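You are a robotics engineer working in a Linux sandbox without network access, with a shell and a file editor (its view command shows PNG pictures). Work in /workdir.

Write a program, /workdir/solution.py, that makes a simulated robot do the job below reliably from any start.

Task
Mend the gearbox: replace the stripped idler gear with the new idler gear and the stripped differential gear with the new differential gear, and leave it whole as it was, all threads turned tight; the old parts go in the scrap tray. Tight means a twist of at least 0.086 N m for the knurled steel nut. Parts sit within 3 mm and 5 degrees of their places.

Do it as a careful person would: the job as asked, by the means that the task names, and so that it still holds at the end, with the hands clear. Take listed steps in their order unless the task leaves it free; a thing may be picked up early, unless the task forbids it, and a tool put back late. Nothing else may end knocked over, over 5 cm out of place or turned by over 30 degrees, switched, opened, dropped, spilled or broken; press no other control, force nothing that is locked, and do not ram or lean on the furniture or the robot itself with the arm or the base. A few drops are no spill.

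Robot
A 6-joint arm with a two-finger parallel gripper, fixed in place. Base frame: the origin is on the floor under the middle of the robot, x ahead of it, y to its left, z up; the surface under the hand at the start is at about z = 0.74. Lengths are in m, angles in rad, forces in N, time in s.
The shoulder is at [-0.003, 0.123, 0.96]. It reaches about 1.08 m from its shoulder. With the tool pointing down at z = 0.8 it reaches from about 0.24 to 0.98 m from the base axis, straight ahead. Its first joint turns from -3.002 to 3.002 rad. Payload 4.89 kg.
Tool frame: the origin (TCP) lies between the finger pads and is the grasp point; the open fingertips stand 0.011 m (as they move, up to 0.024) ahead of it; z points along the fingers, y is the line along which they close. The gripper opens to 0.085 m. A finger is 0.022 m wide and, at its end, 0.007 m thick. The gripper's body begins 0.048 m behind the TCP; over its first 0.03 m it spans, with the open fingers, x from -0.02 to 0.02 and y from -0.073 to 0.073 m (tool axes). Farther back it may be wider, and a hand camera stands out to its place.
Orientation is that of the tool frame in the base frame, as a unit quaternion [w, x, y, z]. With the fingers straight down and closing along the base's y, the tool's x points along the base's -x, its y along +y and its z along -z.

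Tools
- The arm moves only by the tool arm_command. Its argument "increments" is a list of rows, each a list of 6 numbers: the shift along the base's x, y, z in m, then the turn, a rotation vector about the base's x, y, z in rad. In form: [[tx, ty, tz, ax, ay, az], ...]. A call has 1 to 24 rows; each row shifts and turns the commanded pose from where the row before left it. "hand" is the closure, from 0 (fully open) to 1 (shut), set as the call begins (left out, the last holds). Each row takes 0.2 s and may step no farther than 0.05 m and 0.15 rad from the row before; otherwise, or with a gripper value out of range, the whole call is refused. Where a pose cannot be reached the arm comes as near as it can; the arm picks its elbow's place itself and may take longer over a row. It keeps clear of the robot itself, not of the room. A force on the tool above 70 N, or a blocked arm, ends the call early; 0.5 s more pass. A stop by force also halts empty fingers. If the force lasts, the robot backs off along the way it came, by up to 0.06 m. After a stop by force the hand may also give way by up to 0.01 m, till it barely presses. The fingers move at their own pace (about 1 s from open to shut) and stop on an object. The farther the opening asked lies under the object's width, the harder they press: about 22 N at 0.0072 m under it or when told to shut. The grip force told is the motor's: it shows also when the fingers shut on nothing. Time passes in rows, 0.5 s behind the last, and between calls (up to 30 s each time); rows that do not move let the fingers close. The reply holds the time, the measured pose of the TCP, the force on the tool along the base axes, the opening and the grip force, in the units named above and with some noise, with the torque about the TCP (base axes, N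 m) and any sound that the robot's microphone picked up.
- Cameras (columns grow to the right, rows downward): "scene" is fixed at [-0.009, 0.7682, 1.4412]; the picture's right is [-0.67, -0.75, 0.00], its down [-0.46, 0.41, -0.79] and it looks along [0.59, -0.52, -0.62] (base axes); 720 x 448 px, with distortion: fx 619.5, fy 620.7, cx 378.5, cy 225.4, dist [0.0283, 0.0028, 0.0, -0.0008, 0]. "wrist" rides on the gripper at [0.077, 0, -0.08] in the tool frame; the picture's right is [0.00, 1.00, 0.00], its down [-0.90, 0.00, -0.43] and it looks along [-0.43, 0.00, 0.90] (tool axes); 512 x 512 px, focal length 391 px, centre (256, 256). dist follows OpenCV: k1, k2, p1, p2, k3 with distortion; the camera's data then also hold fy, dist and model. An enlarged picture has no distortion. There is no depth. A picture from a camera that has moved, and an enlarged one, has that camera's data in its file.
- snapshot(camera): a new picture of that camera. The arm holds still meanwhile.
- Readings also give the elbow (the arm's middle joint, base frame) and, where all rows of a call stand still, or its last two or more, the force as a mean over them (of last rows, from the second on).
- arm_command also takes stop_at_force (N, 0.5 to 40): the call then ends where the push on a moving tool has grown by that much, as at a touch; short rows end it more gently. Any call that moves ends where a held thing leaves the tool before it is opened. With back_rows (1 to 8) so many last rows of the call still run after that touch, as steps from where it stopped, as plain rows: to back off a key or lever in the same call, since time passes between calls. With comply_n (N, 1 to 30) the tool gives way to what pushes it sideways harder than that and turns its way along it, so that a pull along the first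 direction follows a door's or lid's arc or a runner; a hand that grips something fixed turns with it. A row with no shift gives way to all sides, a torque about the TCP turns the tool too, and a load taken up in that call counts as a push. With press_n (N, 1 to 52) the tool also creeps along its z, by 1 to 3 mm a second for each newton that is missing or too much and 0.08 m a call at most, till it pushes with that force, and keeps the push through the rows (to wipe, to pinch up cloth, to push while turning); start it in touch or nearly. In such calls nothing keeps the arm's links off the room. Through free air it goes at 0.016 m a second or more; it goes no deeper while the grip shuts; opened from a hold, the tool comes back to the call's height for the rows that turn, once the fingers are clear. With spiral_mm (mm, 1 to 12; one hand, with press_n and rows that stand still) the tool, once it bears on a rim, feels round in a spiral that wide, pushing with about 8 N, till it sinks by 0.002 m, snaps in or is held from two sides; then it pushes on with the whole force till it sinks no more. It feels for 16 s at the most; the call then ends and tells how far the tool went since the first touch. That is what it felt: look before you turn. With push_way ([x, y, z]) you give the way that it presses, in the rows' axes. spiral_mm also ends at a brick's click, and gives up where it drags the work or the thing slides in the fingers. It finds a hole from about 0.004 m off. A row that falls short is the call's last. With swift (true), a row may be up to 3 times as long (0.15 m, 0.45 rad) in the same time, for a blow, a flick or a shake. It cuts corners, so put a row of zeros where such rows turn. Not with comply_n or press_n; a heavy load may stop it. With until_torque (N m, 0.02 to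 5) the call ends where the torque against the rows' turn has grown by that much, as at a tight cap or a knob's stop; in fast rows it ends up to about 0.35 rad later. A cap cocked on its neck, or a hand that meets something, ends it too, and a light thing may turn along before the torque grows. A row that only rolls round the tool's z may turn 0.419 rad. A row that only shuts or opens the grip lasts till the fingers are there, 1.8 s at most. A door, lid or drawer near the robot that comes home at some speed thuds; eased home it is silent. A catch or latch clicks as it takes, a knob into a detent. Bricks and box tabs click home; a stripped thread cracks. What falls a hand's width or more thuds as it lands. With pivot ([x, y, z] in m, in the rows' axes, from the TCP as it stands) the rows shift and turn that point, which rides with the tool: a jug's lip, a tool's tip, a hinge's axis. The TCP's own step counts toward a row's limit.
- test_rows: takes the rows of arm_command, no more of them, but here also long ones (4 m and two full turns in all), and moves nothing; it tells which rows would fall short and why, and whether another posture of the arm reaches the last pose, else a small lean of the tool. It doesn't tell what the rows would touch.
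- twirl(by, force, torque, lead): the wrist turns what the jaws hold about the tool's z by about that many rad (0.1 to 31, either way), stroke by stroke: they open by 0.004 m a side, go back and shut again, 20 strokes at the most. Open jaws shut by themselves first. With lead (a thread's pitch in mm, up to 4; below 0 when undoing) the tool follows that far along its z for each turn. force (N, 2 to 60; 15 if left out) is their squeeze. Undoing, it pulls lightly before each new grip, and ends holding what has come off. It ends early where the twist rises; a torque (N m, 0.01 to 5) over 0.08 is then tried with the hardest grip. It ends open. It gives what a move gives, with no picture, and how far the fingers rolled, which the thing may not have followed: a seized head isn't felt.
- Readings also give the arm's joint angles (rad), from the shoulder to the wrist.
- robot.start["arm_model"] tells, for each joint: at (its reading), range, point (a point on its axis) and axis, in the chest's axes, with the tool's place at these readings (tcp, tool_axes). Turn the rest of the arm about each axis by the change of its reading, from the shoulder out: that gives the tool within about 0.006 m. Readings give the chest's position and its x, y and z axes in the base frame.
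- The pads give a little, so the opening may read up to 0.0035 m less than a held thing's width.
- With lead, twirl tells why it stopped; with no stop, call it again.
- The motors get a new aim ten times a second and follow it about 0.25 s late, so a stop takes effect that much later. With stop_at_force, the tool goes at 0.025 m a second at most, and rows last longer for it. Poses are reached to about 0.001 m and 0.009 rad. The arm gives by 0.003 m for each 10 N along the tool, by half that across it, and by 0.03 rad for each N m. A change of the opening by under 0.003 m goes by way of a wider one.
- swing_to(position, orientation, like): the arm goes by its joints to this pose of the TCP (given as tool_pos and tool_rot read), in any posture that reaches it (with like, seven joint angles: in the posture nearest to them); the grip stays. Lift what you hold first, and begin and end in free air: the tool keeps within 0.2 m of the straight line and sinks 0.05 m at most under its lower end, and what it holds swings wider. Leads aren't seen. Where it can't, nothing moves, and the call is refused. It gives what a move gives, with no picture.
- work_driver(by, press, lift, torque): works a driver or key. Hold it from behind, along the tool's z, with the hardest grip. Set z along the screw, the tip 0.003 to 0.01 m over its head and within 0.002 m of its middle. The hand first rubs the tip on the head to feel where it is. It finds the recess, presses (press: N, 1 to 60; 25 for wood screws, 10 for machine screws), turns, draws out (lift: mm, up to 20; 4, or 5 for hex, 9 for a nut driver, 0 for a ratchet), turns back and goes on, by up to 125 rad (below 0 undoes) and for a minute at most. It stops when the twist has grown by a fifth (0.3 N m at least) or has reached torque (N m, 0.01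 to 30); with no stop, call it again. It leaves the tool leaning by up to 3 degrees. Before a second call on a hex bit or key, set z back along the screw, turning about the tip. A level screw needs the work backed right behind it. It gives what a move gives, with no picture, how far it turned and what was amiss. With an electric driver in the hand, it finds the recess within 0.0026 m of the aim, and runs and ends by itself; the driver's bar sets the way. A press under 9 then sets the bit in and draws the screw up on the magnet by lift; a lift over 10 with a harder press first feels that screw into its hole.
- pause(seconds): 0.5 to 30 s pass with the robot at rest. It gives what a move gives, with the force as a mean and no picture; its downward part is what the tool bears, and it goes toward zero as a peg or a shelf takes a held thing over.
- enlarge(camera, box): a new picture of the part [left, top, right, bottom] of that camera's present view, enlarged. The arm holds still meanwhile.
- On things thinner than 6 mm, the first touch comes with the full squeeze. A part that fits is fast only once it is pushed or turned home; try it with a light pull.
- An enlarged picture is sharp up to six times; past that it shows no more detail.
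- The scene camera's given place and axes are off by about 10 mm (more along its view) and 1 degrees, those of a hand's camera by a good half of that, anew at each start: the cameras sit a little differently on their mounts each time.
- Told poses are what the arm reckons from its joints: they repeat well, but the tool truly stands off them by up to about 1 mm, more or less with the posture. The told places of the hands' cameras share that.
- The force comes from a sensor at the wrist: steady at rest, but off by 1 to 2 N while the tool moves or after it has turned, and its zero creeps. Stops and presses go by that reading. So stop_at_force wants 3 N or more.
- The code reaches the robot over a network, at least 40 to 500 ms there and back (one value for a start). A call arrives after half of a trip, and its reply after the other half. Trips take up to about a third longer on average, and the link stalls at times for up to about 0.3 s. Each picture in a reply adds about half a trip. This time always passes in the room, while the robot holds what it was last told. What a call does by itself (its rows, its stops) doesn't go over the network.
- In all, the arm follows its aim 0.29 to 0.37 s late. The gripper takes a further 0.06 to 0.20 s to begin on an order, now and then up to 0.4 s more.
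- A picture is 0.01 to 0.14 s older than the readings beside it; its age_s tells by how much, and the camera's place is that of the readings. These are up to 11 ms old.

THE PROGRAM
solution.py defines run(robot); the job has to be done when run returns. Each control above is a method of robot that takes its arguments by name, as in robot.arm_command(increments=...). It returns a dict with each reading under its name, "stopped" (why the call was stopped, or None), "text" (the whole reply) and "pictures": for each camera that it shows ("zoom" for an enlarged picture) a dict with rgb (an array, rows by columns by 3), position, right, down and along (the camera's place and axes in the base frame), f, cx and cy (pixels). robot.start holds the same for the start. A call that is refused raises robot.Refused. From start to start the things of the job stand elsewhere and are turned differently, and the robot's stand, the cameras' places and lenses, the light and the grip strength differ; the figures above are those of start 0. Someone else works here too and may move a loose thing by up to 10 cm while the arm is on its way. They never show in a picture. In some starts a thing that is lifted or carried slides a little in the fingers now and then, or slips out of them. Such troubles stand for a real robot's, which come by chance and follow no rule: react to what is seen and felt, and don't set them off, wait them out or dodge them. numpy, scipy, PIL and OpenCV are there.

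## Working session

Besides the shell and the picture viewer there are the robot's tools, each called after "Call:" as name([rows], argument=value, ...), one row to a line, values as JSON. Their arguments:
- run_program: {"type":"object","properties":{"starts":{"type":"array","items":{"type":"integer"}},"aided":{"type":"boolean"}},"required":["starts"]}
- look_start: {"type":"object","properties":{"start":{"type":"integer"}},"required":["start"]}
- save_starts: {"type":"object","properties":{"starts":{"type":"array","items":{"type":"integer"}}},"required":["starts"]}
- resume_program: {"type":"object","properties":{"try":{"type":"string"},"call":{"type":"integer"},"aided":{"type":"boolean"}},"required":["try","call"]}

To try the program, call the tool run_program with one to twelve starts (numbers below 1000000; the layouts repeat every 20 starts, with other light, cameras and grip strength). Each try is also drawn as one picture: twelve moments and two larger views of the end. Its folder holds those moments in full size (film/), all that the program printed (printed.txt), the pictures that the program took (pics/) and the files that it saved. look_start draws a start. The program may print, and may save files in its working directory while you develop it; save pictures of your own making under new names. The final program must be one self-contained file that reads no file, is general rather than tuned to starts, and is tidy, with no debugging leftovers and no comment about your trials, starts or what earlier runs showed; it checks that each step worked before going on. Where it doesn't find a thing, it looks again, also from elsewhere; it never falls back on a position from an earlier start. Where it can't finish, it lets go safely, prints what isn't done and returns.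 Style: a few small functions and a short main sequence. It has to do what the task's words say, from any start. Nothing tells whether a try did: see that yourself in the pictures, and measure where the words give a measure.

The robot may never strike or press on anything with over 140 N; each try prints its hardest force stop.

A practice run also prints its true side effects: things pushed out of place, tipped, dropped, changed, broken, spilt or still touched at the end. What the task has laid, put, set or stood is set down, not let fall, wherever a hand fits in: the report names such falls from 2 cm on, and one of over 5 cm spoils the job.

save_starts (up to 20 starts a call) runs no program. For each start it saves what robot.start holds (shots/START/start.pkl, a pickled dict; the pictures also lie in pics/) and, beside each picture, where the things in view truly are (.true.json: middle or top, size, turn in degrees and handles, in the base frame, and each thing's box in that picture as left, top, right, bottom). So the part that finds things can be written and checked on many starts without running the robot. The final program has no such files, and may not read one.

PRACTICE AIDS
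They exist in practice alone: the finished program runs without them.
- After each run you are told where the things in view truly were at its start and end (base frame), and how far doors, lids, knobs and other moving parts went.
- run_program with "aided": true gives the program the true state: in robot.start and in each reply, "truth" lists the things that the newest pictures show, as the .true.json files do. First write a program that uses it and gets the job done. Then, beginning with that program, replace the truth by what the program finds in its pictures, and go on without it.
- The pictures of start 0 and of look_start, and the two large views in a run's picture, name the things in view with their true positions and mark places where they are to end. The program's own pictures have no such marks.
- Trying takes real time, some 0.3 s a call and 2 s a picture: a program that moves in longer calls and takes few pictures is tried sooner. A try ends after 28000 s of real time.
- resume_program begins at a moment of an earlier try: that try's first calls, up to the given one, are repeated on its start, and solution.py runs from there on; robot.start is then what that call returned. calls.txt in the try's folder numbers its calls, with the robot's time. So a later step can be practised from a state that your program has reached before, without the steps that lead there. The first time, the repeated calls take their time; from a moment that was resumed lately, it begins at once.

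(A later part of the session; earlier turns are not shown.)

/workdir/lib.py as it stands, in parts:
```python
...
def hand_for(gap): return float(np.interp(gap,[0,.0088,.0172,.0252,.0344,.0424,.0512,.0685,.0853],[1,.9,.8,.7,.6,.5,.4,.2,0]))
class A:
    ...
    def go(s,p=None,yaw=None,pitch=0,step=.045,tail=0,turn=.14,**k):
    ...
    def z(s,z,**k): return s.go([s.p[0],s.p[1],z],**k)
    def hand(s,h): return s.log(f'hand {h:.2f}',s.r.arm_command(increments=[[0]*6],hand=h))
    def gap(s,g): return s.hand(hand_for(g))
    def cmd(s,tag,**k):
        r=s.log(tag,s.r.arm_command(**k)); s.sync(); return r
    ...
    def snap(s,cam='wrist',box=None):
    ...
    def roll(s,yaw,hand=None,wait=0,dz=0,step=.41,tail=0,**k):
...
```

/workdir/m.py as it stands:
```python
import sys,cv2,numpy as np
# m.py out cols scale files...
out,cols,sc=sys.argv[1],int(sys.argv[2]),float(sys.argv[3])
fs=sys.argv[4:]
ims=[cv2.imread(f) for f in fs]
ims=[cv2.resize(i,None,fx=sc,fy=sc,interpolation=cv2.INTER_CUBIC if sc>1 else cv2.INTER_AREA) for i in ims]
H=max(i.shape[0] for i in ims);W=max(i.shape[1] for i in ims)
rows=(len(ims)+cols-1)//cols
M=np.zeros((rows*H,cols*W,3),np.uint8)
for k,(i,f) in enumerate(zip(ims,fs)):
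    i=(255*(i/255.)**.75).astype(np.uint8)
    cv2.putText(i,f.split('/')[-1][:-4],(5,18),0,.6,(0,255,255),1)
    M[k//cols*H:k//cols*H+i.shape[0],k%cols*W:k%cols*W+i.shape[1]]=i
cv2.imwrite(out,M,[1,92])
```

```bash
cd /workdir; cat runs/006_start0/printed.txt | cut -c1-150 | grep -v '^go.*g=0.[0-9] $' | sed 's/stopped in row.*/STOP/; s/mean force.*//' | awk '!/^roll/ || (n++%6)<2' | head -150
```

```text
      idler gear [0.468, 0.348, 0.756] yaw -77.0 tilt 0
      differential gear [0.347, 0.22, 0.754] yaw -14.0 tilt 0
      gearbox cover [0.544, 0.319, 0.772] yaw -90.0 tilt 0
      spur gear [0.544, 0.357, 0.8] yaw -90.0 tilt 0
      knurled steel nut [0.544, 0.385, 0.787] yaw -90.0 tilt 0
      knurled steel nut [0.544, 0.253, 0.787] yaw -90.0 tilt 0
      knurled steel nut [0.544, 0.357, 0.811] yaw -90.0 tilt 0
      stripped differential gear [0.544, 0.295, 0.777] yaw -90.0 tilt 0
      gearbox case [0.544, 0.321, 0.782] yaw -90.0 tilt 0
roll t=22.6 p=[0.5435, 0.3583, 0.8313] yaw=-2.304 z=[0.002 0.001] F=[3.1, 2.6, -2.5] T=[-0.37, 0.46, 0.05] gap=0.0252 g=0.0 
roll t=27.1 p=[0.5449, 0.3568, 0.8322] yaw=3.008 z=[ 0.002 -0.004] F=[-0.4, -6.5, 4.3] T=[0.31, -0.75, -0.06] gap=0.0176 g=21.3 
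roll t=49.7 p=[0.5436, 0.3579, 0.8334] yaw=-2.297 z=[0. 0.] F=[3.3, 2.2, -2.9] T=[-0.3, 0.49, 0.06] gap=0.0256 g=0.1 
roll t=54.2 p=[0.5445, 0.3571, 0.834] yaw=3.000 z=[ 0.004 -0.002] F=[-2.2, -5.0, 3.9] T=[0.38, -0.67, -0.06] gap=0.0176 g=21.9 
roll t=76.0 p=[0.5435, 0.358, 0.8351] yaw=-2.298 z=[-0.002 -0.001] F=[3.5, 2.6, -3.6] T=[-0.35, 0.51, 0.04] gap=0.0256 g=0.1 
roll t=80.5 p=[0.5443, 0.3573, 0.8359] yaw=3.002 z=[-0.    -0.002] F=[-1.8, -5.2, 4.0] T=[0.3, -0.66, -0.04] gap=0.0176 g=21.9 
go t=100.7 p=[0.5432, 0.3578, 0.8479] yaw=2.997 z=[-0.006 -0.002] F=[-0.4, 0.4, -0.5] T=[-0.04, -0.06, -0.01] gap=0.0181 g=21.6 
go t=101.9 p=[0.5437, 0.358, 0.8655] yaw=2.997 z=[-0.006  0.   ] F=[0.2, -0.1, -0.6] T=[0.01, 0.03, 0.0] gap=0.0181 g=21.3 
      gearbox cover [0.543, 0.32, 0.772] yaw -90.0 tilt 0
      spur gear [0.543, 0.358, 0.8] yaw -90.0 tilt 0
      knurled steel nut [0.543, 0.386, 0.787] yaw -90.0 tilt 0
      knurled steel nut [0.543, 0.254, 0.787] yaw -90.0 tilt 0
      knurled steel nut [0.543, 0.359, 0.845] yaw 105.0 tilt 1
      stripped differential gear [0.544, 0.296, 0.777] yaw -90.0 tilt 0
      gearbox case [0.543, 0.322, 0.782] yaw -90.0 tilt 0
go t=107.9 p=[0.493, 0.1795, 0.8647] yaw=0.002 z=[-0.006 -0.002] F=[3.6, 3.0, -2.6] T=[-0.42, 0.54, 0.07] gap=0.0181 g=21.3 
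go t=109.4 p=[0.4926, 0.1794, 0.7816] yaw=0.004 z=[-0.004 -0.002] F=[3.8, 2.8, -2.5] T=[-0.39, 0.6, 0.08] gap=0.0181 g=22.0 
go t=111.5 p=[0.4929, 0.1801, 0.7756] yaw=0.004 z=[-0.006 -0.002] F=[0.1, 0.1, -0.3] T=[-0.04, -0.02, -0.01] gap=0.0176 g=22.4 STOP
hand 0.53 t=113.2 p=[0.4929, 0.1801, 0.7756] yaw=0.004 z=[-0.006 -0.002] F=[-0.2, -0.1, -0.3] T=[-0.02, -0.05, -0.02] gap=0.0399 g=0.0 
      knurled steel nut [0.492, 0.181, 0.755] yaw -67.0 tilt 0
hand 1.00 t=125.2 p=[0.5436, 0.3573, 0.8164] yaw=1.571 z=[ 0.004 -0.001] F=[0.2, 0.3, -0.1] T=[-0.03, -0.03, -0.02] gap=0.0531 g=21.9 
go t=126.8 p=[0.5435, 0.3572, 0.8652] yaw=1.571 z=[ 0.001 -0.001] F=[-0.3, 0.0, -1.4] T=[-0.01, -0.04, -0.03] gap=0.0531 g=21.8 
      spur gear [0.543, 0.358, 0.849] yaw -90.0 tilt 1
go t=129.6 p=[0.5031, 0.0994, 0.8647] yaw=1.571 z=[ 0.001 -0.001] F=[0.0, 0.1, -0.9] T=[-0.02, 0.0, -0.02] gap=0.0531 g=22.0 
go t=131.0 p=[0.5029, 0.0992, 0.7763] yaw=1.571 z=[ 0.001 -0.001] F=[-0.1, 0.2, -0.2] T=[-0.05, -0.01, 0.0] gap=0.0531 g=21.9 
go t=133.2 p=[0.5033, 0.0992, 0.7707] yaw=1.571 z=[ 0.001 -0.001] F=[0.2, -0.2, -0.5] T=[0.03, 0.03, -0.02] gap=0.0531 g=21.7 STOP
hand 0.18 t=134.8 p=[0.5033, 0.0992, 0.7707] yaw=1.571 z=[ 0.001 -0.001] F=[0.3, -0.4, -0.3] T=[0.05, 0.05, -0.01] gap=0.0693 g=0.0 
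      spur gear [0.503, 0.1, 0.754] yaw -90.0 tilt 0
roll t=145.8 p=[0.5434, 0.3857, 0.8076] yaw=0.775 z=[ 0.005 -0.002] F=[1.2, 0.8, -1.2] T=[-0.1, 0.19, 0.02] gap=0.0252 g=0.0 
roll t=148.5 p=[0.5442, 0.3853, 0.8077] yaw=2.362 z=[ 0.005 -0.004] F=[2.2, -2.7, 0.2] T=[0.07, -0.12, -0.01] gap=0.0172 g=21.2 
roll t=161.3 p=[0.5432, 0.3861, 0.8084] yaw=0.769 z=[-0.002 -0.001] F=[1.2, 0.7, -1.5] T=[-0.09, 0.17, 0.02] gap=0.0256 g=0.1 
roll t=164.0 p=[0.5439, 0.3854, 0.8086] yaw=2.371 z=[-0.001 -0.002] F=[0.3, -2.6, 2.1] T=[0.01, -0.27, -0.02] gap=0.0176 g=21.7 
roll t=176.9 p=[0.5433, 0.3858, 0.8089] yaw=0.771 z=[ 0.003 -0.001] F=[1.9, 1.1, -1.6] T=[-0.15, 0.25, 0.02] gap=0.0256 g=0.0 
roll t=179.6 p=[0.5437, 0.3854, 0.8091] yaw=2.366 z=[ 0.004 -0.006] F=[1.8, -2.4, -0.5] T=[0.04, -0.15, -0.01] gap=0.0176 g=21.8 
roll t=192.8 p=[0.5437, 0.3858, 0.8095] yaw=0.775 z=[0.003 0.003] F=[1.8, 1.1, -1.5] T=[-0.15, 0.26, 0.02] gap=0.0256 g=0.0 
roll t=195.6 p=[0.5437, 0.3857, 0.8096] yaw=2.371 z=[ 0.003 -0.003] F=[2.1, -2.3, 0.3] T=[0.04, -0.14, -0.02] gap=0.0176 g=21.8 
roll t=208.7 p=[0.5438, 0.3856, 0.8102] yaw=0.769 z=[-0.002  0.004] F=[1.6, 1.2, -1.7] T=[-0.18, 0.22, 0.01] gap=0.0256 g=0.0 
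roll t=211.7 p=[0.5438, 0.3855, 0.8103] yaw=2.373 z=[0. 0.] F=[-1.3, -1.0, 2.4] T=[-0.01, -0.14, -0.01] gap=0.0176 g=22.2 
roll t=225.0 p=[0.5431, 0.3856, 0.8104] yaw=0.771 z=[ 0.001 -0.002] F=[0.9, 0.9, -1.4] T=[-0.15, 0.13, 0.04] gap=0.0256 g=0.0 
roll t=227.7 p=[0.5437, 0.3853, 0.8106] yaw=2.375 z=[ 0.003 -0.003] F=[1.1, -2.6, 1.0] T=[0.02, -0.03, -0.01] gap=0.0176 g=22.0 
roll t=240.8 p=[0.5432, 0.3857, 0.811] yaw=0.771 z=[-0.003 -0.003] F=[1.1, 0.9, -1.2] T=[-0.13, 0.16, 0.03] gap=0.0256 g=0.1 
roll t=243.9 p=[0.5436, 0.3857, 0.8113] yaw=2.373 z=[-0.001 -0.002] F=[-0.3, -0.8, 0.0] T=[0.06, -0.13, -0.01] gap=0.0176 g=21.7 
roll t=256.6 p=[0.5433, 0.3857, 0.8119] yaw=0.771 z=[0. 0.] F=[1.3, 0.9, -1.4] T=[-0.13, 0.18, 0.04] gap=0.026 g=0.1 
roll t=259.3 p=[0.5436, 0.3854, 0.8122] yaw=2.373 z=[ 0.    -0.004] F=[-0.1, -0.8, 2.8] T=[0.06, -0.08, -0.01] gap=0.0181 g=22.2 
roll t=272.7 p=[0.5434, 0.3853, 0.8124] yaw=0.769 z=[-0.001 -0.003] F=[1.1, 1.0, -1.8] T=[-0.15, 0.16, 0.03] gap=0.0252 g=0.2 
roll t=275.4 p=[0.5435, 0.3854, 0.8124] yaw=2.371 z=[-0.002  0.001] F=[-0.7, -0.5, -0.1] T=[0.07, -0.11, 0.0] gap=0.0181 g=21.8 
roll t=288.5 p=[0.5434, 0.3857, 0.8127] yaw=0.775 z=[ 0.001 -0.002] F=[1.1, 1.3, -1.6] T=[-0.2, 0.14, 0.03] gap=0.0252 g=0.0 
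roll t=291.2 p=[0.5433, 0.3855, 0.8127] yaw=2.368 z=[-0.002 -0.004] F=[-0.7, -0.7, 0.0] T=[0.11, -0.14, 0.0] gap=0.0181 g=21.8 
go t=293.6 p=[0.543, 0.3856, 0.8251] yaw=2.371 z=[-0.002 -0.004] F=[0.0, 0.1, -0.5] T=[-0.02, 0.01, -0.02] gap=0.0181 g=22.0 
go t=295.2 p=[0.543, 0.3857, 0.8654] yaw=2.371 z=[-0.002 -0.004] F=[-0.3, -0.2, -0.4] T=[0.02, -0.04, -0.01] gap=0.0181 g=21.7 
      idler gear [0.468, 0.349, 0.756] yaw -77.0 tilt 0
      knurled steel nut [0.543, 0.386, 0.844] yaw -72.0 tilt 0
      stripped differential gear [0.543, 0.296, 0.777] yaw -90.0 tilt 0
go t=300.2 p=[0.5922, 0.1801, 0.8654] yaw=0.002 z=[ 0.006 -0.002] F=[3.4, 3.1, -2.2] T=[-0.47, 0.53, 0.04] gap=0.0181 g=21.9 
go t=301.8 p=[0.592, 0.1799, 0.7813] yaw=0.002 z=[-0.     0.004] F=[3.8, 2.1, -2.0] T=[-0.33, 0.57, 0.05] gap=0.0181 g=21.8 
go t=303.9 p=[0.5925, 0.1801, 0.7765] yaw=0.002 z=[-0.     0.004] F=[-0.2, 0.5, -0.3] T=[-0.06, -0.02, 0.02] gap=0.0181 g=21.9 STOP
hand 0.53 t=305.6 p=[0.5925, 0.18, 0.7765] yaw=0.002 z=[-0.     0.004] F=[0.0, 0.3, -0.5] T=[-0.04, -0.01, 0.02] gap=0.0399 g=0.1 
      knurled steel nut [0.592, 0.181, 0.755] yaw 153.0 tilt 0
roll t=334.1 p=[0.5428, 0.2541, 0.8091] yaw=-2.295 z=[0.002 0.001] F=[3.0, 2.5, -2.9] T=[-0.37, 0.44, 0.04] gap=0.0256 g=0.0 
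roll t=338.6 p=[0.5432, 0.2535, 0.8097] yaw=2.995 z=[ 0.002 -0.004] F=[-2.1, -4.2, 4.4] T=[0.33, -0.64, -0.07] gap=0.0176 g=21.6 
roll t=361.2 p=[0.5426, 0.2538, 0.8107] yaw=-2.295 z=[0. 0.] F=[3.4, 2.4, -3.3] T=[-0.35, 0.51, 0.04] gap=0.026 g=0.2 
roll t=365.5 p=[0.543, 0.2539, 0.8116] yaw=2.995 z=[ 0.006 -0.   ] F=[-2.0, -5.6, 4.7] T=[0.33, -0.59, -0.07] gap=0.0176 g=21.0 
roll t=387.4 p=[0.5428, 0.2539, 0.8123] yaw=-2.297 z=[-0.001 -0.003] F=[3.7, 1.7, -2.8] T=[-0.22, 0.54, 0.04] gap=0.026 g=0.1 
roll t=391.8 p=[0.5429, 0.2541, 0.8124] yaw=3.000 z=[0.    0.004] F=[-3.7, -3.2, 2.7] T=[0.43, -0.57, -0.07] gap=0.0181 g=21.5 
go t=394.3 p=[0.5427, 0.2539, 0.8243] yaw=3.002 z=[-0.002  0.004] F=[-0.2, 0.4, -0.7] T=[-0.06, -0.03, -0.02] gap=0.0181 g=21.8 
go t=396.0 p=[0.5427, 0.2541, 0.8649] yaw=3.002 z=[-0.004 -0.002] F=[-0.2, -0.1, -0.3] T=[-0.01, -0.03, -0.02] gap=0.0181 g=22.2 
      idler gear [0.467, 0.349, 0.756] yaw -77.0 tilt 0
      spur gear [0.502, 0.1, 0.754] yaw -90.0 tilt 0
      knurled steel nut [0.543, 0.255, 0.844] yaw 107.0 tilt 0
go t=402.1 p=[0.5425, 0.1791, 0.8651] yaw=0.008 z=[0.002 0.002] F=[3.3, 2.9, -3.1] T=[-0.42, 0.51, 0.07] gap=0.0181 g=22.0 
go t=403.7 p=[0.542, 0.1791, 0.7819] yaw=0.008 z=[0.002 0.002] F=[3.5, 3.3, -3.0] T=[-0.49, 0.53, 0.06] gap=0.0181 g=21.6 
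go t=405.8 p=[0.5421, 0.1794, 0.7759] yaw=0.008 z=[0.002 0.002] F=[-0.2, -0.3, 0.8] T=[0.03, -0.01, 0.0] gap=0.0181 g=21.9 STOP
hand 0.53 t=407.4 p=[0.5421, 0.1794, 0.7759] yaw=-0.000 z=[0.002 0.002] F=[-0.3, -0.1, 0.0] T=[0.01, -0.04, 0.01] gap=0.0399 g=0.1 
      knurled steel nut [0.541, 0.18, 0.755] yaw -65.0 tilt 0
hand 1.00 t=419.2 p=[0.543, 0.3325, 0.7894] yaw=1.571 z=[0.003 0.   ] F=[2.0, -2.3, 0.2] T=[0.05, -0.08, -0.01] gap=0.0399 g=21.7 
      gearbox cover [0.542, 0.321, 0.772] yaw -90.0 tilt 0
      stripped differential gear [0.542, 0.296, 0.777] yaw -90.0 tilt 0
go t=421.6 p=[0.5424, 0.3329, 0.8652] yaw=1.571 z=[0.003 0.   ] F=[-0.5, -0.3, -1.0] T=[0.04, -0.07, 0.0] gap=0.0399 g=21.3 
      gearbox cover [0.542, 0.321, 0.848] yaw -90.0 tilt 0
      stripped idler gear [0.543, 0.335, 0.77] yaw -90.0 tilt 0
go t=424.4 p=[0.6127, 0.0982, 0.8652] yaw=1.571 z=[0. 0.] F=[-0.2, -0.2, -0.8] T=[0.03, -0.03, -0.02] gap=0.0399 g=21.9 
go t=425.9 p=[0.6132, 0.0987, 0.7808] yaw=1.571 z=[0. 0.] F=[0.2, -0.5, -0.3] T=[0.06, 0.02, 0.0] gap=0.0399 g=21.5 
go t=428.1 p=[0.6132, 0.0987, 0.7754] yaw=1.571 z=[0. 0.] F=[-0.6, 0.6, -0.5] T=[-0.06, -0.1, 0.0] gap=0.0399 g=21.8 STOP
hand 0.30 t=429.7 p=[0.6132, 0.0988, 0.7754] yaw=1.571 z=[0. 0.] F=[-0.2, 0.8, -0.5] T=[-0.1, -0.05, 0.0] gap=0.0605 g=0.0 
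      gearbox cover [0.613, 0.087, 0.758] yaw -90.0 tilt 0
hand 1.00 t=455.5 p=[0.5427, 0.2945, 0.8042] yaw=1.578 z=[-0.001 -0.001] F=[0.9, -0.2, 0.0] T=[0.05, 0.01, -0.01] gap=0.0141 g=21.9 
go t=457.9 p=[0.5424, 0.2944, 0.8655] yaw=1.578 z=[-0.001 -0.001] F=[0.2, -0.2, -1.2] T=[0.05, 0.02, -0.03] gap=0.0141 g=22.6 
      stripped differential gear [0.542, 0.296, 0.838] yaw -90.0 tilt 0
go t=460.7 p=[0.6027, 0.5482, 0.8647] yaw=1.578 z=[-0.001 -0.001] F=[-0.4, -0.2, -0.6] T=[0.04, -0.07, -0.01] gap=0.0141 g=21.9 
go t=462.1 p=[0.603, 0.5482, 0.7998] yaw=1.578 z=[-0.001 -0.001] F=[0.0, -0.2, -0.5] T=[0.03, -0.02, -0.01] gap=0.0141 g=21.4 
go t=464.4 p=[0.6031, 0.5481, 0.7943] yaw=1.578 z=[-0.001 -0.001] F=[0.2, 0.3, 0.9] T=[-0.01, 0.02, 0.01] gap=0.0141 g=21.7 STOP
hand 0.65 t=466.0 p=[0.603, 0.5481, 0.7943] yaw=1.578 z=[-0.001 -0.001] F=[0.3, -0.1, -0.2] T=[0.02, 0.03, 0.01] gap=0.03 g=0.0 
      stripped differential gear [0.602, 0.55, 0.767] yaw -90.0 tilt 0
hand 1.00 t=476.2 p=[0.5429, 0.3306, 0.7907] yaw=1.578 z=[-0.001 -0.001] F=[0.9, -0.1, -0.2] T=[0.03, 0.05, 0.0] gap=0.0273 g=21.6 
      stripped idler gear [0.542, 0.335, 0.77] yaw -90.0 tilt 0
go t=478.6 p=[0.5429, 0.3304, 0.8652] yaw=1.578 z=[-0.001 -0.001] F=[0.3, -0.3, -0.9] T=[0.05, 0.04, -0.01] gap=0.0273 g=22.2 
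      stripped idler gear [0.542, 0.335, 0.844] yaw -90.0 tilt 0
go t=481.0 p=[0.6027, 0.4989, 0.8659] yaw=1.578 z=[-0.001 -0.001] F=[0.7, -0.4, -0.7] T=[0.08, 0.09, -0.01] gap=0.0273 g=22.1 
go t=482.4 p=[0.6031, 0.4982, 0.7869] yaw=1.578 z=[-0.001 -0.001] F=[0.2, 0.1, -0.2] T=[-0.02, 0.05, 0.0] gap=0.0273 g=21.7 
go t=484.7 p=[0.6032, 0.4984, 0.7807] yaw=1.578 z=[-0.001 -0.001] F=[0.0, 0.1, 0.3] T=[-0.01, -0.04, 0.01] gap=0.0273 g=22.1 STOP
hand 0.53 t=486.2 p=[0.6032, 0.4984, 0.7807] yaw=1.578 z=[-0.001 -0.001] F=[-0.2, -0.1, -0.1] T=[0.0, -0.01, 0.0] gap=0.0403 g=0.0 
      stripped idler gear [0.602, 0.503, 0.76] yaw -90.0 tilt 0
```

```bash
cd /workdir; P=runs/006_start0/pics; ls $P/*.png | xargs -n1 basename | tr '\n' ' '
```

```text
000_scene.png 000_wrist.png 002_wrist.png 005_wrist.png 007_wrist.png 010_zoom.png 043_zoom.png 051_wrist.png 053_zoom.png 059_zoom.png 067_wrist.png 069_zoom.png 143_zoom.png 150_wrist.png 152_zoom.png 179_zoom.png 186_wrist.png 188_zoom.png 192_wrist.png 194_zoom.png 201_wrist.png 203_wrist.png 204_zoom.png 205_zoom.png 207_wrist.png 208_zoom.png 211_wrist.png 212_zoom.png 215_zoom.png 220_zoom.png 222_zoom.png 228_wrist.png 230_zoom.png 234_zoom.png 236_zoom.png 243_wrist.png 245_wrist.png 246_zoom.png 247_zoom.png 249_wrist.png 250_zoom.png 253_wrist.png 254_zoom.png 
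```

```bash
cd /workdir; P=runs/006_start0/pics; python3 m.py v/a.jpg 4 .95 $P/{204_zoom,208_zoom,212_zoom,220_zoom,246_zoom,250_zoom,254_zoom,234_zoom,192_wrist,201_wrist,243_wrist,150_wrist}.png
```

```text
(no output)
```

View /workdir/v/a.jpg

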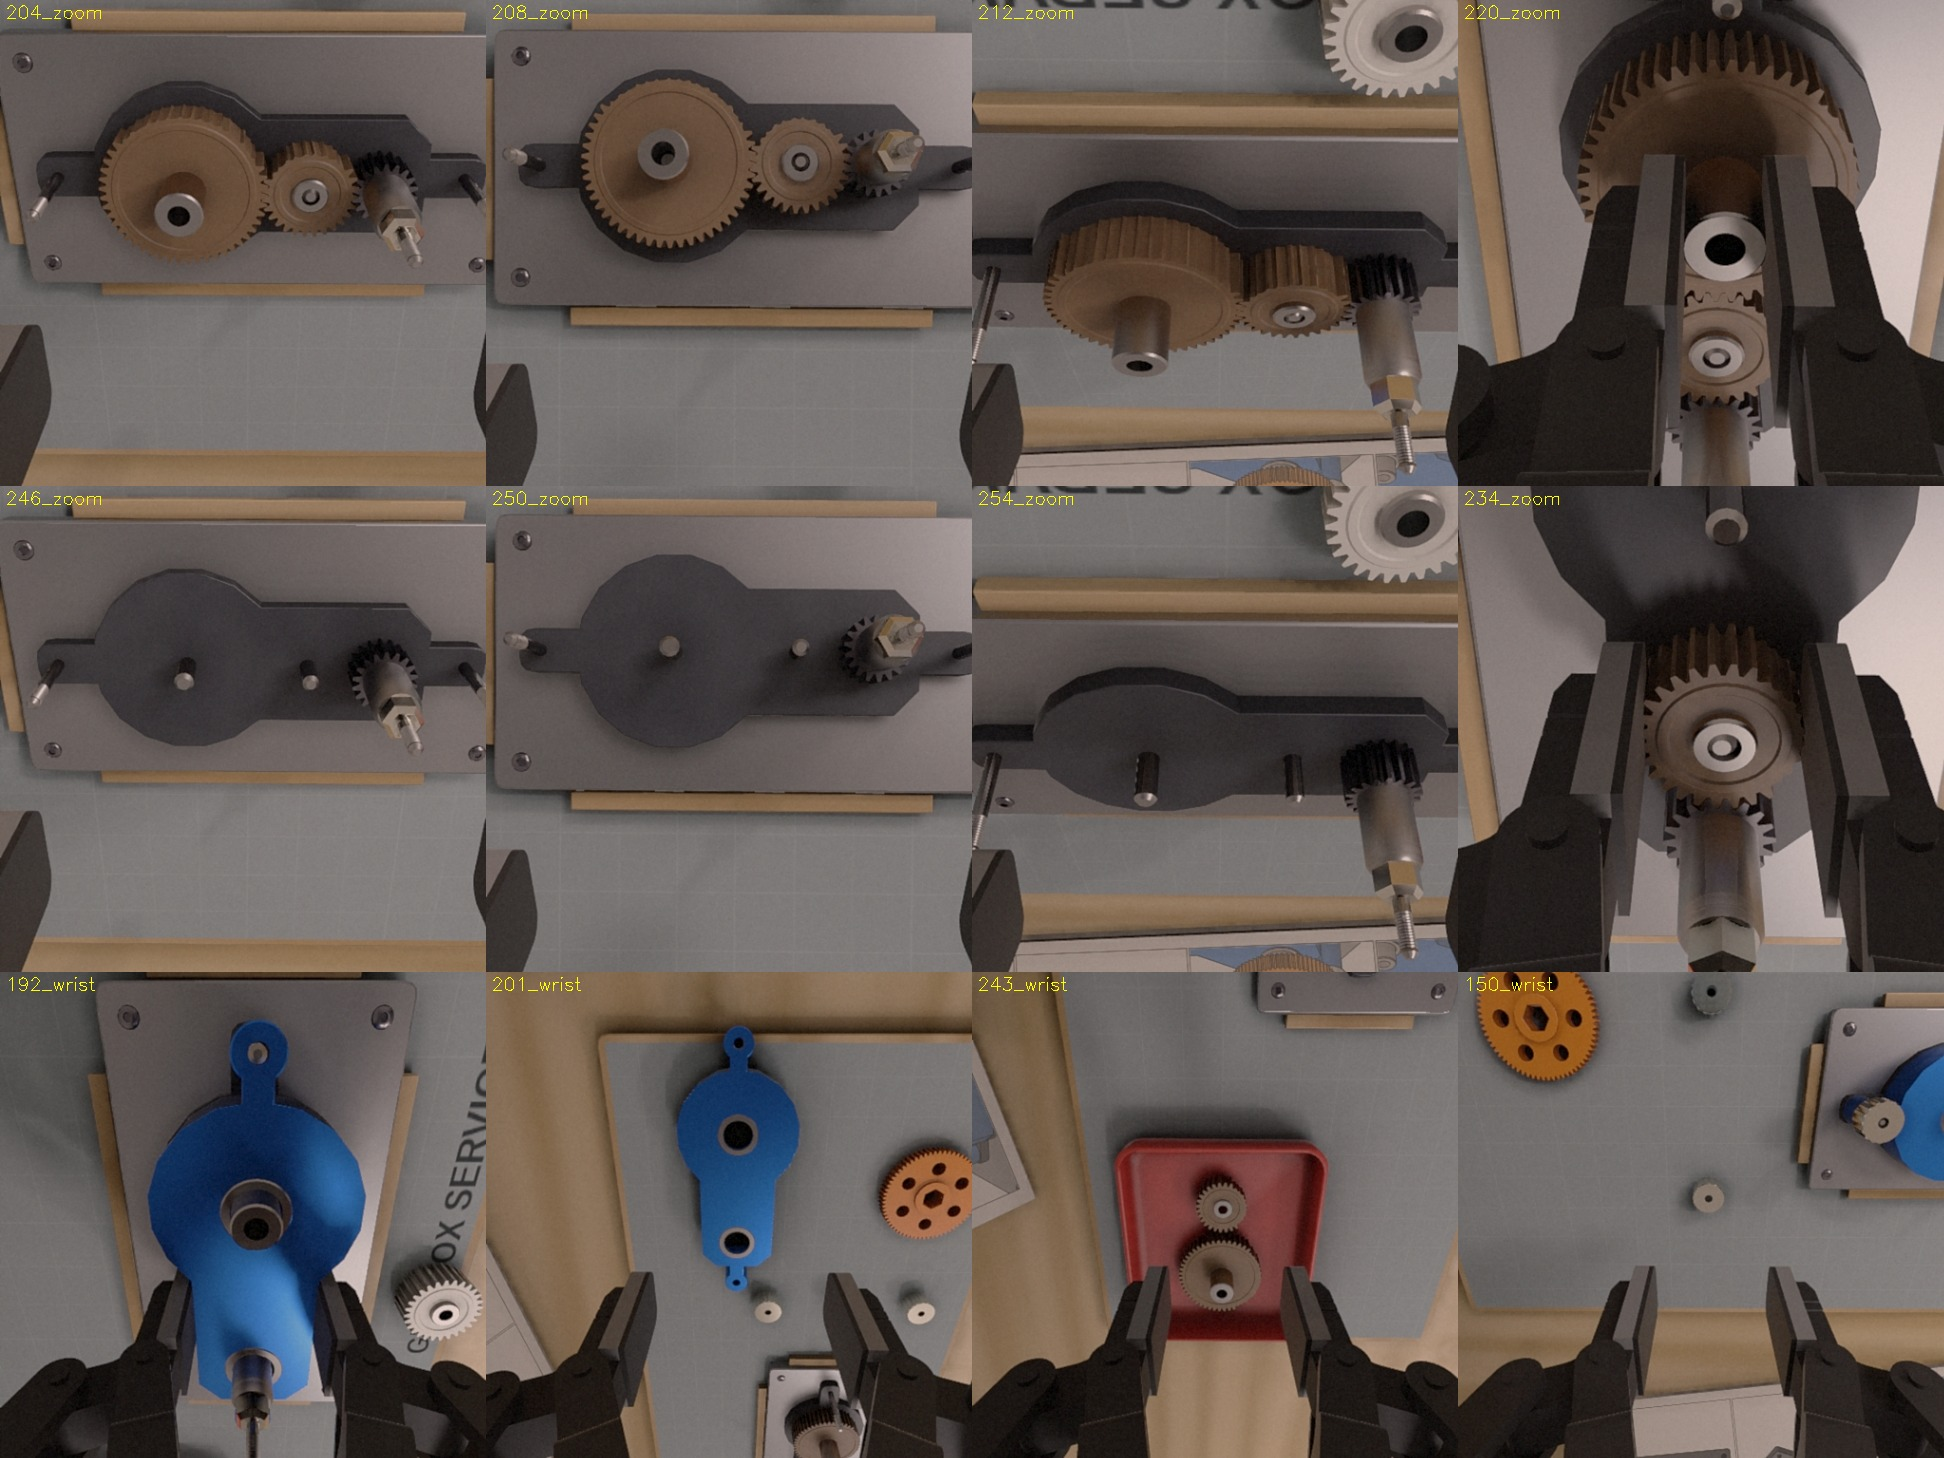

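```bash
cd /workdir; cat > e1.py <<'E'
O=np.array([.5426,.3203,0]); H=np.pi/2
def G(u,v,z): return O+np.array([v,u,z])
SC=[290,215,420,330]; IN=[136,230,376,470]
def take(a,x,y,z,yaw,gap):
    a.go([x,y,.865],yaw,hand=hand_for(gap)); a.z(z+.04); a.snap('wrist',[136,160,376,400])
    a.z(z+.02); a.z(z,step=.004,stop_at_force=5); a.hand(1); a.z(.865); a.snap('wrist',IN)
def probe(a,u,v,z0,z1,yaw):
    a.go(G(u,v,z0),yaw); print('PROBE',u,v,yaw)
    r=a.z(z1,step=.002,stop_at_force=5); a.z(z0,step=.01)
def run(robot):
    a=A(robot); a.go(G(0,0,.865),0)
    take(a,.467,.349,.749+.003+.0243,H,.04)
    a.go(G(.015,0,.865),H); a.z(.812); a.snap('wrist',IN)
    for k in range(6): probe(a,.015,0,.808,.786,H+np.radians(2.5*k))
    for v in (.001,.002,.003): probe(a,.015,v,.808,.786,H)
    a.snap('wrist',IN)
    a.go(G(.015,0,.808),H)
    r=a.z(.786,step=.002,stop_at_force=5); a.snap('wrist',IN)
    for d in (.15,-.15,-.15,.15):
        a.cmd('press',increments=[[0,0,0,0,0,d/5]]*5,press_n=5)
    a.snap('wrist',IN)
    a.roll(H+.4,step=.03,until_torque=.15); a.snap('wrist',IN)
    a.gap(.035); a.z(.865); a.snap('wrist',[106,130,406,430])
    take(a,.347,.22,.74+.016+.0245,H,.03)
    a.go(G(-.024,0,.865),H); a.z(.825); a.snap('wrist',IN)
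    for k in range(5): probe(a,-.024,0,.822,.80,H+np.radians(1.7*k))
    a.go(G(-.024,0,.822),H)
    r=a.z(.80,step=.002,stop_at_force=5); a.snap('wrist',IN)
    for d in (.1,-.1,-.1,.1):
        a.cmd('press',increments=[[0,0,0,0,0,d/5]]*5,press_n=5)
    a.snap('wrist',IN)
    a.roll(H+.4,step=.03,until_torque=.15); a.snap('wrist',IN)
    a.gap(.03); a.z(.865); a.go(G(0,0,.865),0); a.snap('wrist',[106,130,406,430])
E
cat lib.py e1.py > solution.py; tail -1 runs/006_start0/calls.txt
```

```text
216 502.8 s arm_command
```

Call:
resume_program(try="runs/006_start0", call=216, aided=true)

```text
start 0: the program ran to its end; ended at 662 s after 93 calls; force stops 0; side effects: none; picture: runs/007_start0/film.png
truly, at the start (base frame, m): idler gear middle [0.468, 0.348, 0.756], turned -77.0 degrees; differential gear middle [0.347, 0.22, 0.754], turned -14.0 degrees; gearbox cover middle [0.544, 0.319, 0.772], turned -90.0 degrees; spur gear middle [0.544, 0.357, 0.8], turned -90.0 degrees; knurled steel nut middle [0.544, 0.385, 0.787], turned -90.0 degrees; knurled steel nut middle [0.544, 0.253, 0.787], turned -90.0 degrees; knurled steel nut middle [0.544, 0.357, 0.811], turned -90.0 degrees; stripped differential gear middle [0.544, 0.295, 0.777], turned -90.0 degrees; scrap top [0.604, 0.531, 0.753], turned -90.0 degrees; gearbox case middle [0.544, 0.321, 0.782], turned -90.0 degrees; gearbox board middle [0.569, 0.316, 0.747], turned -90.0 degrees; scrap tray middle [0.604, 0.531, 0.76], turned -90.0 degrees
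truly, at the end (base frame, m): idler gear middle [0.542, 0.336, 0.77], turned -54.0 degrees; differential gear middle [0.542, 0.297, 0.777], turned 1.0 degrees; gearbox cover middle [0.612, 0.087, 0.758], turned -90.0 degrees; spur gear middle [0.502, 0.101, 0.754], turned -90.0 degrees; knurled steel nut middle [0.591, 0.181, 0.755], turned 153.0 degrees; knurled steel nut middle [0.541, 0.18, 0.755], turned -65.0 degrees; knurled steel nut middle [0.491, 0.181, 0.755], turned -67.0 degrees; stripped idler gear middle [0.602, 0.503, 0.76], turned -90.0 degrees; stripped differential gear middle [0.602, 0.55, 0.767], turned -90.0 degrees; scrap top [0.603, 0.532, 0.753], turned -90.0 degrees; gearbox case middle [0.543, 0.322, 0.782], turned -90.0 degrees; gearbox board middle [0.568, 0.317, 0.747], turned -90.0 degrees; scrap tray middle [0.603, 0.532, 0.76], turned -90.0 degrees; gearbox leaflet middle [0.844, 0.314, 0.873], turned -81.0 degrees
=[-0.1, 0.1, -0.6] T=[-0.02, -0.03, 0.0] gap=0.0132 g=21.8 
go t=631.3 p=[0.5418, 0.2964, 0.8221] yaw=1.697 z=[ 0.004 -0.001] F=[-0.3, -0.3, -0.6] T=[0.04, -0.03, 0.0] gap=0.0132 g=21.8 
PROBE -0.024 0 1.689478715930511
go t=633.6 p=[0.5429, 0.2958, 0.8133] yaw=1.697 z=[ 0.004 -0.001] F=[2.2, -1.3, -0.7] T=[-0.12, 0.0, 0.0] gap=0.0132 g=21.7 stopped in row 7: the force on the tool changed by as much as was asked; the commanded pose now lies on the row's line, as far along as the tool got
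go t=634.8 p=[0.5417, 0.2966, 0.8222] yaw=1.697 z=[ 0.004 -0.001] F=[0.5, 0.2, -0.1] T=[-0.04, 0.06, 0.0] gap=0.0132 g=21.8 
go t=636.1 p=[0.5417, 0.2966, 0.8221] yaw=1.579 z=[ 0.004 -0.001] F=[0.7, 0.1, -0.3] T=[-0.03, 0.08, -0.01] gap=0.0132 g=21.6 
go t=639.5 p=[0.543, 0.2959, 0.8019] yaw=1.578 z=[ 0.006 -0.003] F=[0.6, 0.0, 0.9] T=[-0.05, 0.03, 0.02] gap=0.0132 g=22.3 stopped in row 11: the force on the tool changed by as much as was asked; the commanded pose now lies on the row's line, as far along as the tool got
      idler gear [0.542, 0.336, 0.77] yaw -54.0 tilt 0
      differential gear [0.542, 0.297, 0.777] yaw -18.0 tilt 0
press t=642.1 p=[0.5429, 0.2958, 0.8018] yaw=1.676 z=[0.008 0.   ] F=[2.5, -0.4, 5.9] T=[-0.01, -0.09, -0.01] gap=0.0132 g=21.5 
press t=644.2 p=[0.5429, 0.2959, 0.8018] yaw=1.579 z=[ 0.004 -0.001] F=[0.8, -2.4, 6.1] T=[-0.04, 0.06, 0.06] gap=0.0132 g=21.2 
press t=646.3 p=[0.5428, 0.2958, 0.8018] yaw=1.479 z=[ 0.007 -0.002] F=[1.1, -2.6, 6.1] T=[-0.02, 0.06, 0.05] gap=0.0132 g=22.5 
press t=648.4 p=[0.5429, 0.2959, 0.8018] yaw=1.574 z=[0.007 0.001] F=[1.0, -2.3, 5.2] T=[-0.03, -0.04, -0.02] gap=0.0132 g=21.7 
      differential gear [0.542, 0.297, 0.777] yaw -20.0 tilt 0
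roll t=652.8 p=[0.5429, 0.2959, 0.8017] yaw=1.969 z=[0.007 0.   ] F=[2.4, -0.9, 4.9] T=[0.02, -0.1, -0.05] gap=0.0128 g=21.6 
      differential gear [0.542, 0.297, 0.777] yaw 1.0 tilt 0
      gearbox cover [0.612, 0.087, 0.758] yaw -90.0 tilt 0
hand 0.65 t=655.5 p=[0.5429, 0.2959, 0.8017] yaw=1.972 z=[ 0.006 -0.002] F=[-0.2, -0.6, 0.2] T=[0.1, -0.06, -0.02] gap=0.0304 g=0.1 mean force: [-0.16, -0.64, 0.26]
go t=657.0 p=[0.5419, 0.2964, 0.8631] yaw=1.972 z=[0.007 0.   ] F=[-0.6, -0.5, -0.3] T=[0.05, -0.1, -0.02] gap=0.0304 g=0.0 
go t=661.0 p=[0.5419, 0.3202, 0.863] yaw=0.002 z=[ 0.002 -0.004] F=[2.7, 1.3, -2.3] T=[-0.2, 0.37, 0.04] gap=0.0304 g=0.1 
      knurled steel nut [0.591, 0.181, 0.755] yaw 153.0 tilt 0
      knurled steel nut [0.491, 0.181, 0.755] yaw -67.0 tilt 0
```

```bash
cd /workdir; cat runs/007_start0/printed.txt | cut -c1-190 | sed 's/stopped in row.*/STOP/; s/mean force.*//' | awk '/^PROBE/{print; getline; print; getline; getline; if ($0 ~ /^go/) next} {print}'; ls runs/007_start0/pics/*.png | xargs -n1 basename | tr '\n' ' '
```

```text
go t=504.0 p=[0.5437, 0.3197, 0.8649] yaw=-0.002 z=[0.    0.002] F=[2.4, 2.0, -2.7] T=[-0.29, 0.36, 0.03] gap=0.0853 g=0.1 
go t=507.4 p=[0.4678, 0.3481, 0.8654] yaw=1.568 z=[ 0.001 -0.001] F=[0.8, -0.3, -0.4] T=[0.04, 0.1, -0.01] gap=0.0403 g=0.1 
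go t=508.9 p=[0.468, 0.3485, 0.8169] yaw=1.568 z=[-0.    -0.003] F=[0.4, -0.1, -0.4] T=[0.02, 0.05, 0.01] gap=0.0403 g=0.1 
      idler gear [0.467, 0.349, 0.756] yaw -77.0 tilt 0
      differential gear [0.347, 0.22, 0.754] yaw -14.0 tilt 0
      gearbox cover [0.613, 0.087, 0.758] yaw -90.0 tilt 0
      spur gear [0.502, 0.1, 0.754] yaw -90.0 tilt 0
      knurled steel nut [0.592, 0.181, 0.755] yaw 153.0 tilt 0
      knurled steel nut [0.541, 0.18, 0.755] yaw -65.0 tilt 0
      knurled steel nut [0.492, 0.181, 0.755] yaw -67.0 tilt 0
      stripped differential gear [0.602, 0.55, 0.767] yaw -90.0 tilt 0
      gearbox case [0.543, 0.322, 0.782] yaw -90.0 tilt 0
go t=510.7 p=[0.4676, 0.3478, 0.7966] yaw=1.568 z=[-0.    -0.003] F=[0.0, 0.0, -0.1] T=[0.0, -0.02, 0.01] gap=0.0403 g=0.0 
go t=513.0 p=[0.4672, 0.3484, 0.7768] yaw=1.568 z=[ 0.001 -0.001] F=[-0.6, -0.3, 2.3] T=[0.04, -0.04, 0.0] gap=0.0403 g=0.0 
hand 1.00 t=514.6 p=[0.4673, 0.3484, 0.7769] yaw=1.568 z=[ 0.001 -0.001] F=[0.2, -0.2, 0.2] T=[0.03, 0.04, 0.0] gap=0.0269 g=22.0 
go t=516.0 p=[0.4673, 0.3487, 0.8656] yaw=1.568 z=[ 0.001 -0.001] F=[-0.1, 0.2, -1.2] T=[-0.05, -0.02, -0.03] gap=0.0269 g=21.6 
      idler gear [0.467, 0.349, 0.845] yaw -77.0 tilt 0
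go t=518.0 p=[0.5429, 0.3348, 0.8658] yaw=1.568 z=[-0.    -0.003] F=[-0.1, 0.1, -0.7] T=[-0.02, -0.01, -0.02] gap=0.0269 g=22.0 
go t=519.5 p=[0.5435, 0.3349, 0.8129] yaw=1.568 z=[ 0.001 -0.001] F=[0.1, 0.0, 0.4] T=[-0.01, 0.04, -0.01] gap=0.0269 g=22.1 
      idler gear [0.543, 0.335, 0.792] yaw -77.0 tilt 0
go t=521.3 p=[0.5432, 0.3348, 0.8085] yaw=1.568 z=[ 0.001 -0.001] F=[0.1, 0.2, 0.1] T=[-0.03, 0.04, 0.02] gap=0.0269 g=21.6 
PROBE 0.015 0 1.5707963267948966
go t=524.8 p=[0.5435, 0.3351, 0.7907] yaw=1.568 z=[ 0.001 -0.001] F=[0.2, -0.2, 0.6] T=[0.02, 0.03, -0.02] gap=0.0269 g=21.8 STOP
PROBE 0.015 0 1.6144295580947547
go t=531.0 p=[0.5433, 0.335, 0.7908] yaw=1.610 z=[ 0.    -0.003] F=[-0.3, -0.1, 1.6] T=[0.03, -0.07, 0.01] gap=0.0269 g=21.8 STOP
PROBE 0.015 0 1.658062789394613
go t=537.0 p=[0.5433, 0.3352, 0.7908] yaw=1.654 z=[ 0.    -0.003] F=[0.3, 0.1, 0.9] T=[-0.02, 0.0, 0.0] gap=0.0269 g=21.8 STOP
PROBE 0.015 0 1.7016960206944713
go t=543.1 p=[0.5434, 0.3352, 0.7908] yaw=1.698 z=[ 0.    -0.003] F=[1.0, 0.0, 1.2] T=[0.01, 0.11, 0.02] gap=0.0269 g=21.8 STOP
PROBE 0.015 0 1.7453292519943295
go t=547.8 p=[0.5433, 0.3353, 0.8022] yaw=1.742 z=[ 0.    -0.003] F=[-0.3, 0.1, 0.2] T=[-0.02, 0.0, 0.01] gap=0.0269 g=21.3 STOP
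PROBE 0.015 0 1.7889624832941877
go t=553.6 p=[0.5434, 0.3352, 0.7908] yaw=1.786 z=[ 0.    -0.003] F=[0.2, 0.3, 1.5] T=[-0.04, 0.01, 0.03] gap=0.0269 g=22.2 STOP
PROBE 0.015 0.001 1.5707963267948966
go t=558.7 p=[0.5439, 0.3346, 0.8025] yaw=1.564 z=[ 0.001 -0.001] F=[0.5, 0.1, 0.3] T=[-0.01, 0.08, 0.01] gap=0.0269 g=22.9 STOP
PROBE 0.015 0.002 1.5707963267948966
go t=563.2 p=[0.5447, 0.3349, 0.8037] yaw=1.564 z=[-0.    -0.003] F=[-0.8, -0.2, 0.9] T=[0.03, 0.06, 0.0] gap=0.0269 g=21.8 STOP
PROBE 0.015 0.003 1.5707963267948966
go t=567.5 p=[0.5462, 0.3349, 0.8049] yaw=1.564 z=[ 0.001 -0.001] F=[0.2, -0.3, 0.7] T=[0.04, 0.04, 0.01] gap=0.0269 g=21.9 STOP
      idler gear [0.546, 0.335, 0.787] yaw -77.0 tilt 0
go t=570.7 p=[0.5434, 0.3348, 0.8079] yaw=1.564 z=[ 0.001 -0.001] F=[-0.1, -0.4, 0.0] T=[0.05, 0.02, 0.01] gap=0.0269 g=22.0 
go t=574.0 p=[0.5435, 0.3349, 0.7908] yaw=1.564 z=[ 0.001 -0.001] F=[0.4, 0.3, 0.6] T=[-0.05, 0.05, 0.0] gap=0.0269 g=21.6 STOP
      idler gear [0.543, 0.335, 0.77] yaw -77.0 tilt 0
press t=576.6 p=[0.5435, 0.335, 0.7908] yaw=1.717 z=[ 0.002 -0.001] F=[-1.1, -0.3, 6.6] T=[-0.05, 0.09, -0.04] gap=0.0269 g=21.6 
press t=578.7 p=[0.5435, 0.3352, 0.7908] yaw=1.568 z=[ 0.001 -0.001] F=[0.7, -0.8, 3.2] T=[-0.09, -0.01, 0.02] gap=0.0269 g=22.0 
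press t=580.8 p=[0.5435, 0.3352, 0.7908] yaw=1.418 z=[ 0.001 -0.002] F=[0.1, 0.1, 3.7] T=[-0.08, 0.02, 0.0] gap=0.0269 g=21.7 
press t=582.9 p=[0.5435, 0.3352, 0.7908] yaw=1.564 z=[ 0.001 -0.001] F=[-0.5, -0.1, 5.9] T=[-0.08, 0.02, -0.02] gap=0.0269 g=21.6 
      idler gear [0.543, 0.336, 0.77] yaw -77.0 tilt 0
      spur gear [0.502, 0.101, 0.754] yaw -90.0 tilt 0
roll t=587.3 p=[0.5434, 0.3352, 0.7908] yaw=1.977 z=[ 0.001 -0.003] F=[-1.4, -0.9, 6.2] T=[0.07, -0.1, -0.06] gap=0.0269 g=22.1 
      idler gear [0.543, 0.336, 0.77] yaw -54.0 tilt 0
hand 0.59 t=589.7 p=[0.5433, 0.3352, 0.7908] yaw=1.977 z=[ 0.001 -0.003] F=[-0.8, -0.4, 0.4] T=[0.07, -0.12, -0.02] gap=0.0353 g=0.1 
go t=591.2 p=[0.5431, 0.3351, 0.8631] yaw=1.977 z=[ 0.002 -0.001] F=[-0.8, -0.6, 0.2] T=[0.09, -0.08, -0.02] gap=0.0353 g=0.1 
      stripped idler gear [0.602, 0.503, 0.76] yaw -90.0 tilt 0
go t=594.0 p=[0.3462, 0.2198, 0.8628] yaw=1.574 z=[0.004 0.001] F=[0.0, -0.2, -0.1] T=[0.05, 0.03, -0.02] gap=0.0304 g=0.0 
go t=595.3 p=[0.3461, 0.2195, 0.8189] yaw=1.574 z=[ 0.001 -0.001] F=[-0.3, -0.1, 0.5] T=[0.01, -0.05, 0.01] gap=0.0304 g=0.0 
go t=597.1 p=[0.346, 0.2197, 0.7989] yaw=1.574 z=[ 0.004 -0.001] F=[-0.4, -0.2, 0.7] T=[0.01, -0.04, -0.02] gap=0.0304 g=0.0 
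go t=599.4 p=[0.3462, 0.2196, 0.7788] yaw=1.574 z=[ 0.004 -0.001] F=[0.4, 0.1, -0.1] T=[0.0, 0.05, 0.01] gap=0.0304 g=0.2 
hand 1.00 t=601.0 p=[0.3462, 0.2196, 0.7788] yaw=1.574 z=[ 0.004 -0.001] F=[0.2, 0.5, -0.5] T=[-0.08, 0.01, 0.02] gap=0.0137 g=22.0 
go t=602.5 p=[0.3466, 0.2197, 0.8636] yaw=1.574 z=[ 0.004 -0.001] F=[0.0, 0.0, -1.7] T=[-0.01, 0.0, -0.01] gap=0.0137 g=22.0 
      differential gear [0.346, 0.221, 0.839] yaw -15.0 tilt 0
go t=605.1 p=[0.5422, 0.2963, 0.8636] yaw=1.574 z=[ 0.004 -0.001] F=[-0.3, 0.1, -1.5] T=[-0.02, -0.06, 0.01] gap=0.0137 g=21.7 
go t=606.3 p=[0.5421, 0.2964, 0.8237] yaw=1.574 z=[ 0.004 -0.001] F=[0.0, 0.2, -0.5] T=[-0.03, -0.01, 0.01] gap=0.0137 g=22.2 
      differential gear [0.542, 0.297, 0.798] yaw -15.0 tilt 0
go t=608.1 p=[0.5421, 0.2963, 0.8204] yaw=1.574 z=[ 0.004 -0.001] F=[-0.3, 0.0, -1.0] T=[-0.01, -0.06, 0.02] gap=0.0137 g=21.5 
PROBE -0.024 0 1.5707963267948966
go t=611.3 p=[0.5429, 0.2956, 0.8021] yaw=1.574 z=[ 0.004 -0.001] F=[1.2, -0.2, 0.6] T=[-0.04, 0.01, 0.0] gap=0.0132 g=22.0 STOP
PROBE -0.024 0 1.6004669240788
go t=617.5 p=[0.543, 0.296, 0.8021] yaw=1.599 z=[ 0.004 -0.001] F=[0.8, -0.1, 1.1] T=[-0.03, -0.04, 0.02] gap=0.0132 g=21.9 STOP
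PROBE -0.024 0 1.6301375213627038
go t=622.5 p=[0.5426, 0.2961, 0.814] yaw=1.633 z=[ 0.004 -0.001] F=[0.4, 0.1, -0.8] T=[-0.02, 0.04, 0.02] gap=0.0132 g=21.8 STOP
PROBE -0.024 0 1.6598081186466074
go t=628.6 p=[0.5429, 0.296, 0.802] yaw=1.661 z=[ 0.004 -0.001] F=[1.0, -0.6, 0.8] T=[-0.01, 0.01, 0.02] gap=0.0132 g=22.0 STOP
PROBE -0.024 0 1.689478715930511
go t=633.6 p=[0.5429, 0.2958, 0.8133] yaw=1.697 z=[ 0.004 -0.001] F=[2.2, -1.3, -0.7] T=[-0.12, 0.0, 0.0] gap=0.0132 g=21.7 STOP
go t=639.5 p=[0.543, 0.2959, 0.8019] yaw=1.578 z=[ 0.006 -0.003] F=[0.6, 0.0, 0.9] T=[-0.05, 0.03, 0.02] gap=0.0132 g=22.3 STOP
      idler gear [0.542, 0.336, 0.77] yaw -54.0 tilt 0
      differential gear [0.542, 0.297, 0.777] yaw -18.0 tilt 0
press t=642.1 p=[0.5429, 0.2958, 0.8018] yaw=1.676 z=[0.008 0.   ] F=[2.5, -0.4, 5.9] T=[-0.01, -0.09, -0.01] gap=0.0132 g=21.5 
press t=644.2 p=[0.5429, 0.2959, 0.8018] yaw=1.579 z=[ 0.004 -0.001] F=[0.8, -2.4, 6.1] T=[-0.04, 0.06, 0.06] gap=0.0132 g=21.2 
press t=646.3 p=[0.5428, 0.2958, 0.8018] yaw=1.479 z=[ 0.007 -0.002] F=[1.1, -2.6, 6.1] T=[-0.02, 0.06, 0.05] gap=0.0132 g=22.5 
press t=648.4 p=[0.5429, 0.2959, 0.8018] yaw=1.574 z=[0.007 0.001] F=[1.0, -2.3, 5.2] T=[-0.03, -0.04, -0.02] gap=0.0132 g=21.7 
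      differential gear [0.542, 0.297, 0.777] yaw -20.0 tilt 0
roll t=652.8 p=[0.5429, 0.2959, 0.8017] yaw=1.969 z=[0.007 0.   ] F=[2.4, -0.9, 4.9] T=[0.02, -0.1, -0.05] gap=0.0128 g=21.6 
      differential gear [0.542, 0.297, 0.777] yaw 1.0 tilt 0
      gearbox cover [0.612, 0.087, 0.758] yaw -90.0 tilt 0
hand 0.65 t=655.5 p=[0.5429, 0.2959, 0.8017] yaw=1.972 z=[ 0.006 -0.002] F=[-0.2, -0.6, 0.2] T=[0.1, -0.06, -0.02] gap=0.0304 g=0.1 
go t=657.0 p=[0.5419, 0.2964, 0.8631] yaw=1.972 z=[0.007 0.   ] F=[-0.6, -0.5, -0.3] T=[0.05, -0.1, -0.02] gap=0.0304 g=0.0 
go t=661.0 p=[0.5419, 0.3202, 0.863] yaw=0.002 z=[ 0.002 -0.004] F=[2.7, 1.3, -2.3] T=[-0.2, 0.37, 0.04] gap=0.0304 g=0.1 
      knurled steel nut [0.591, 0.181, 0.755] yaw 153.0 tilt 0
      knurled steel nut [0.491, 0.181, 0.755] yaw -67.0 tilt 0
261_zoom.png 266_zoom.png 269_zoom.png 299_zoom.png 302_zoom.png 307_zoom.png 309_zoom.png 312_zoom.png 315_zoom.png 321_zoom.png 324_zoom.png 343_zoom.png 348_zoom.png 350_zoom.png 354_zoom.png 
```

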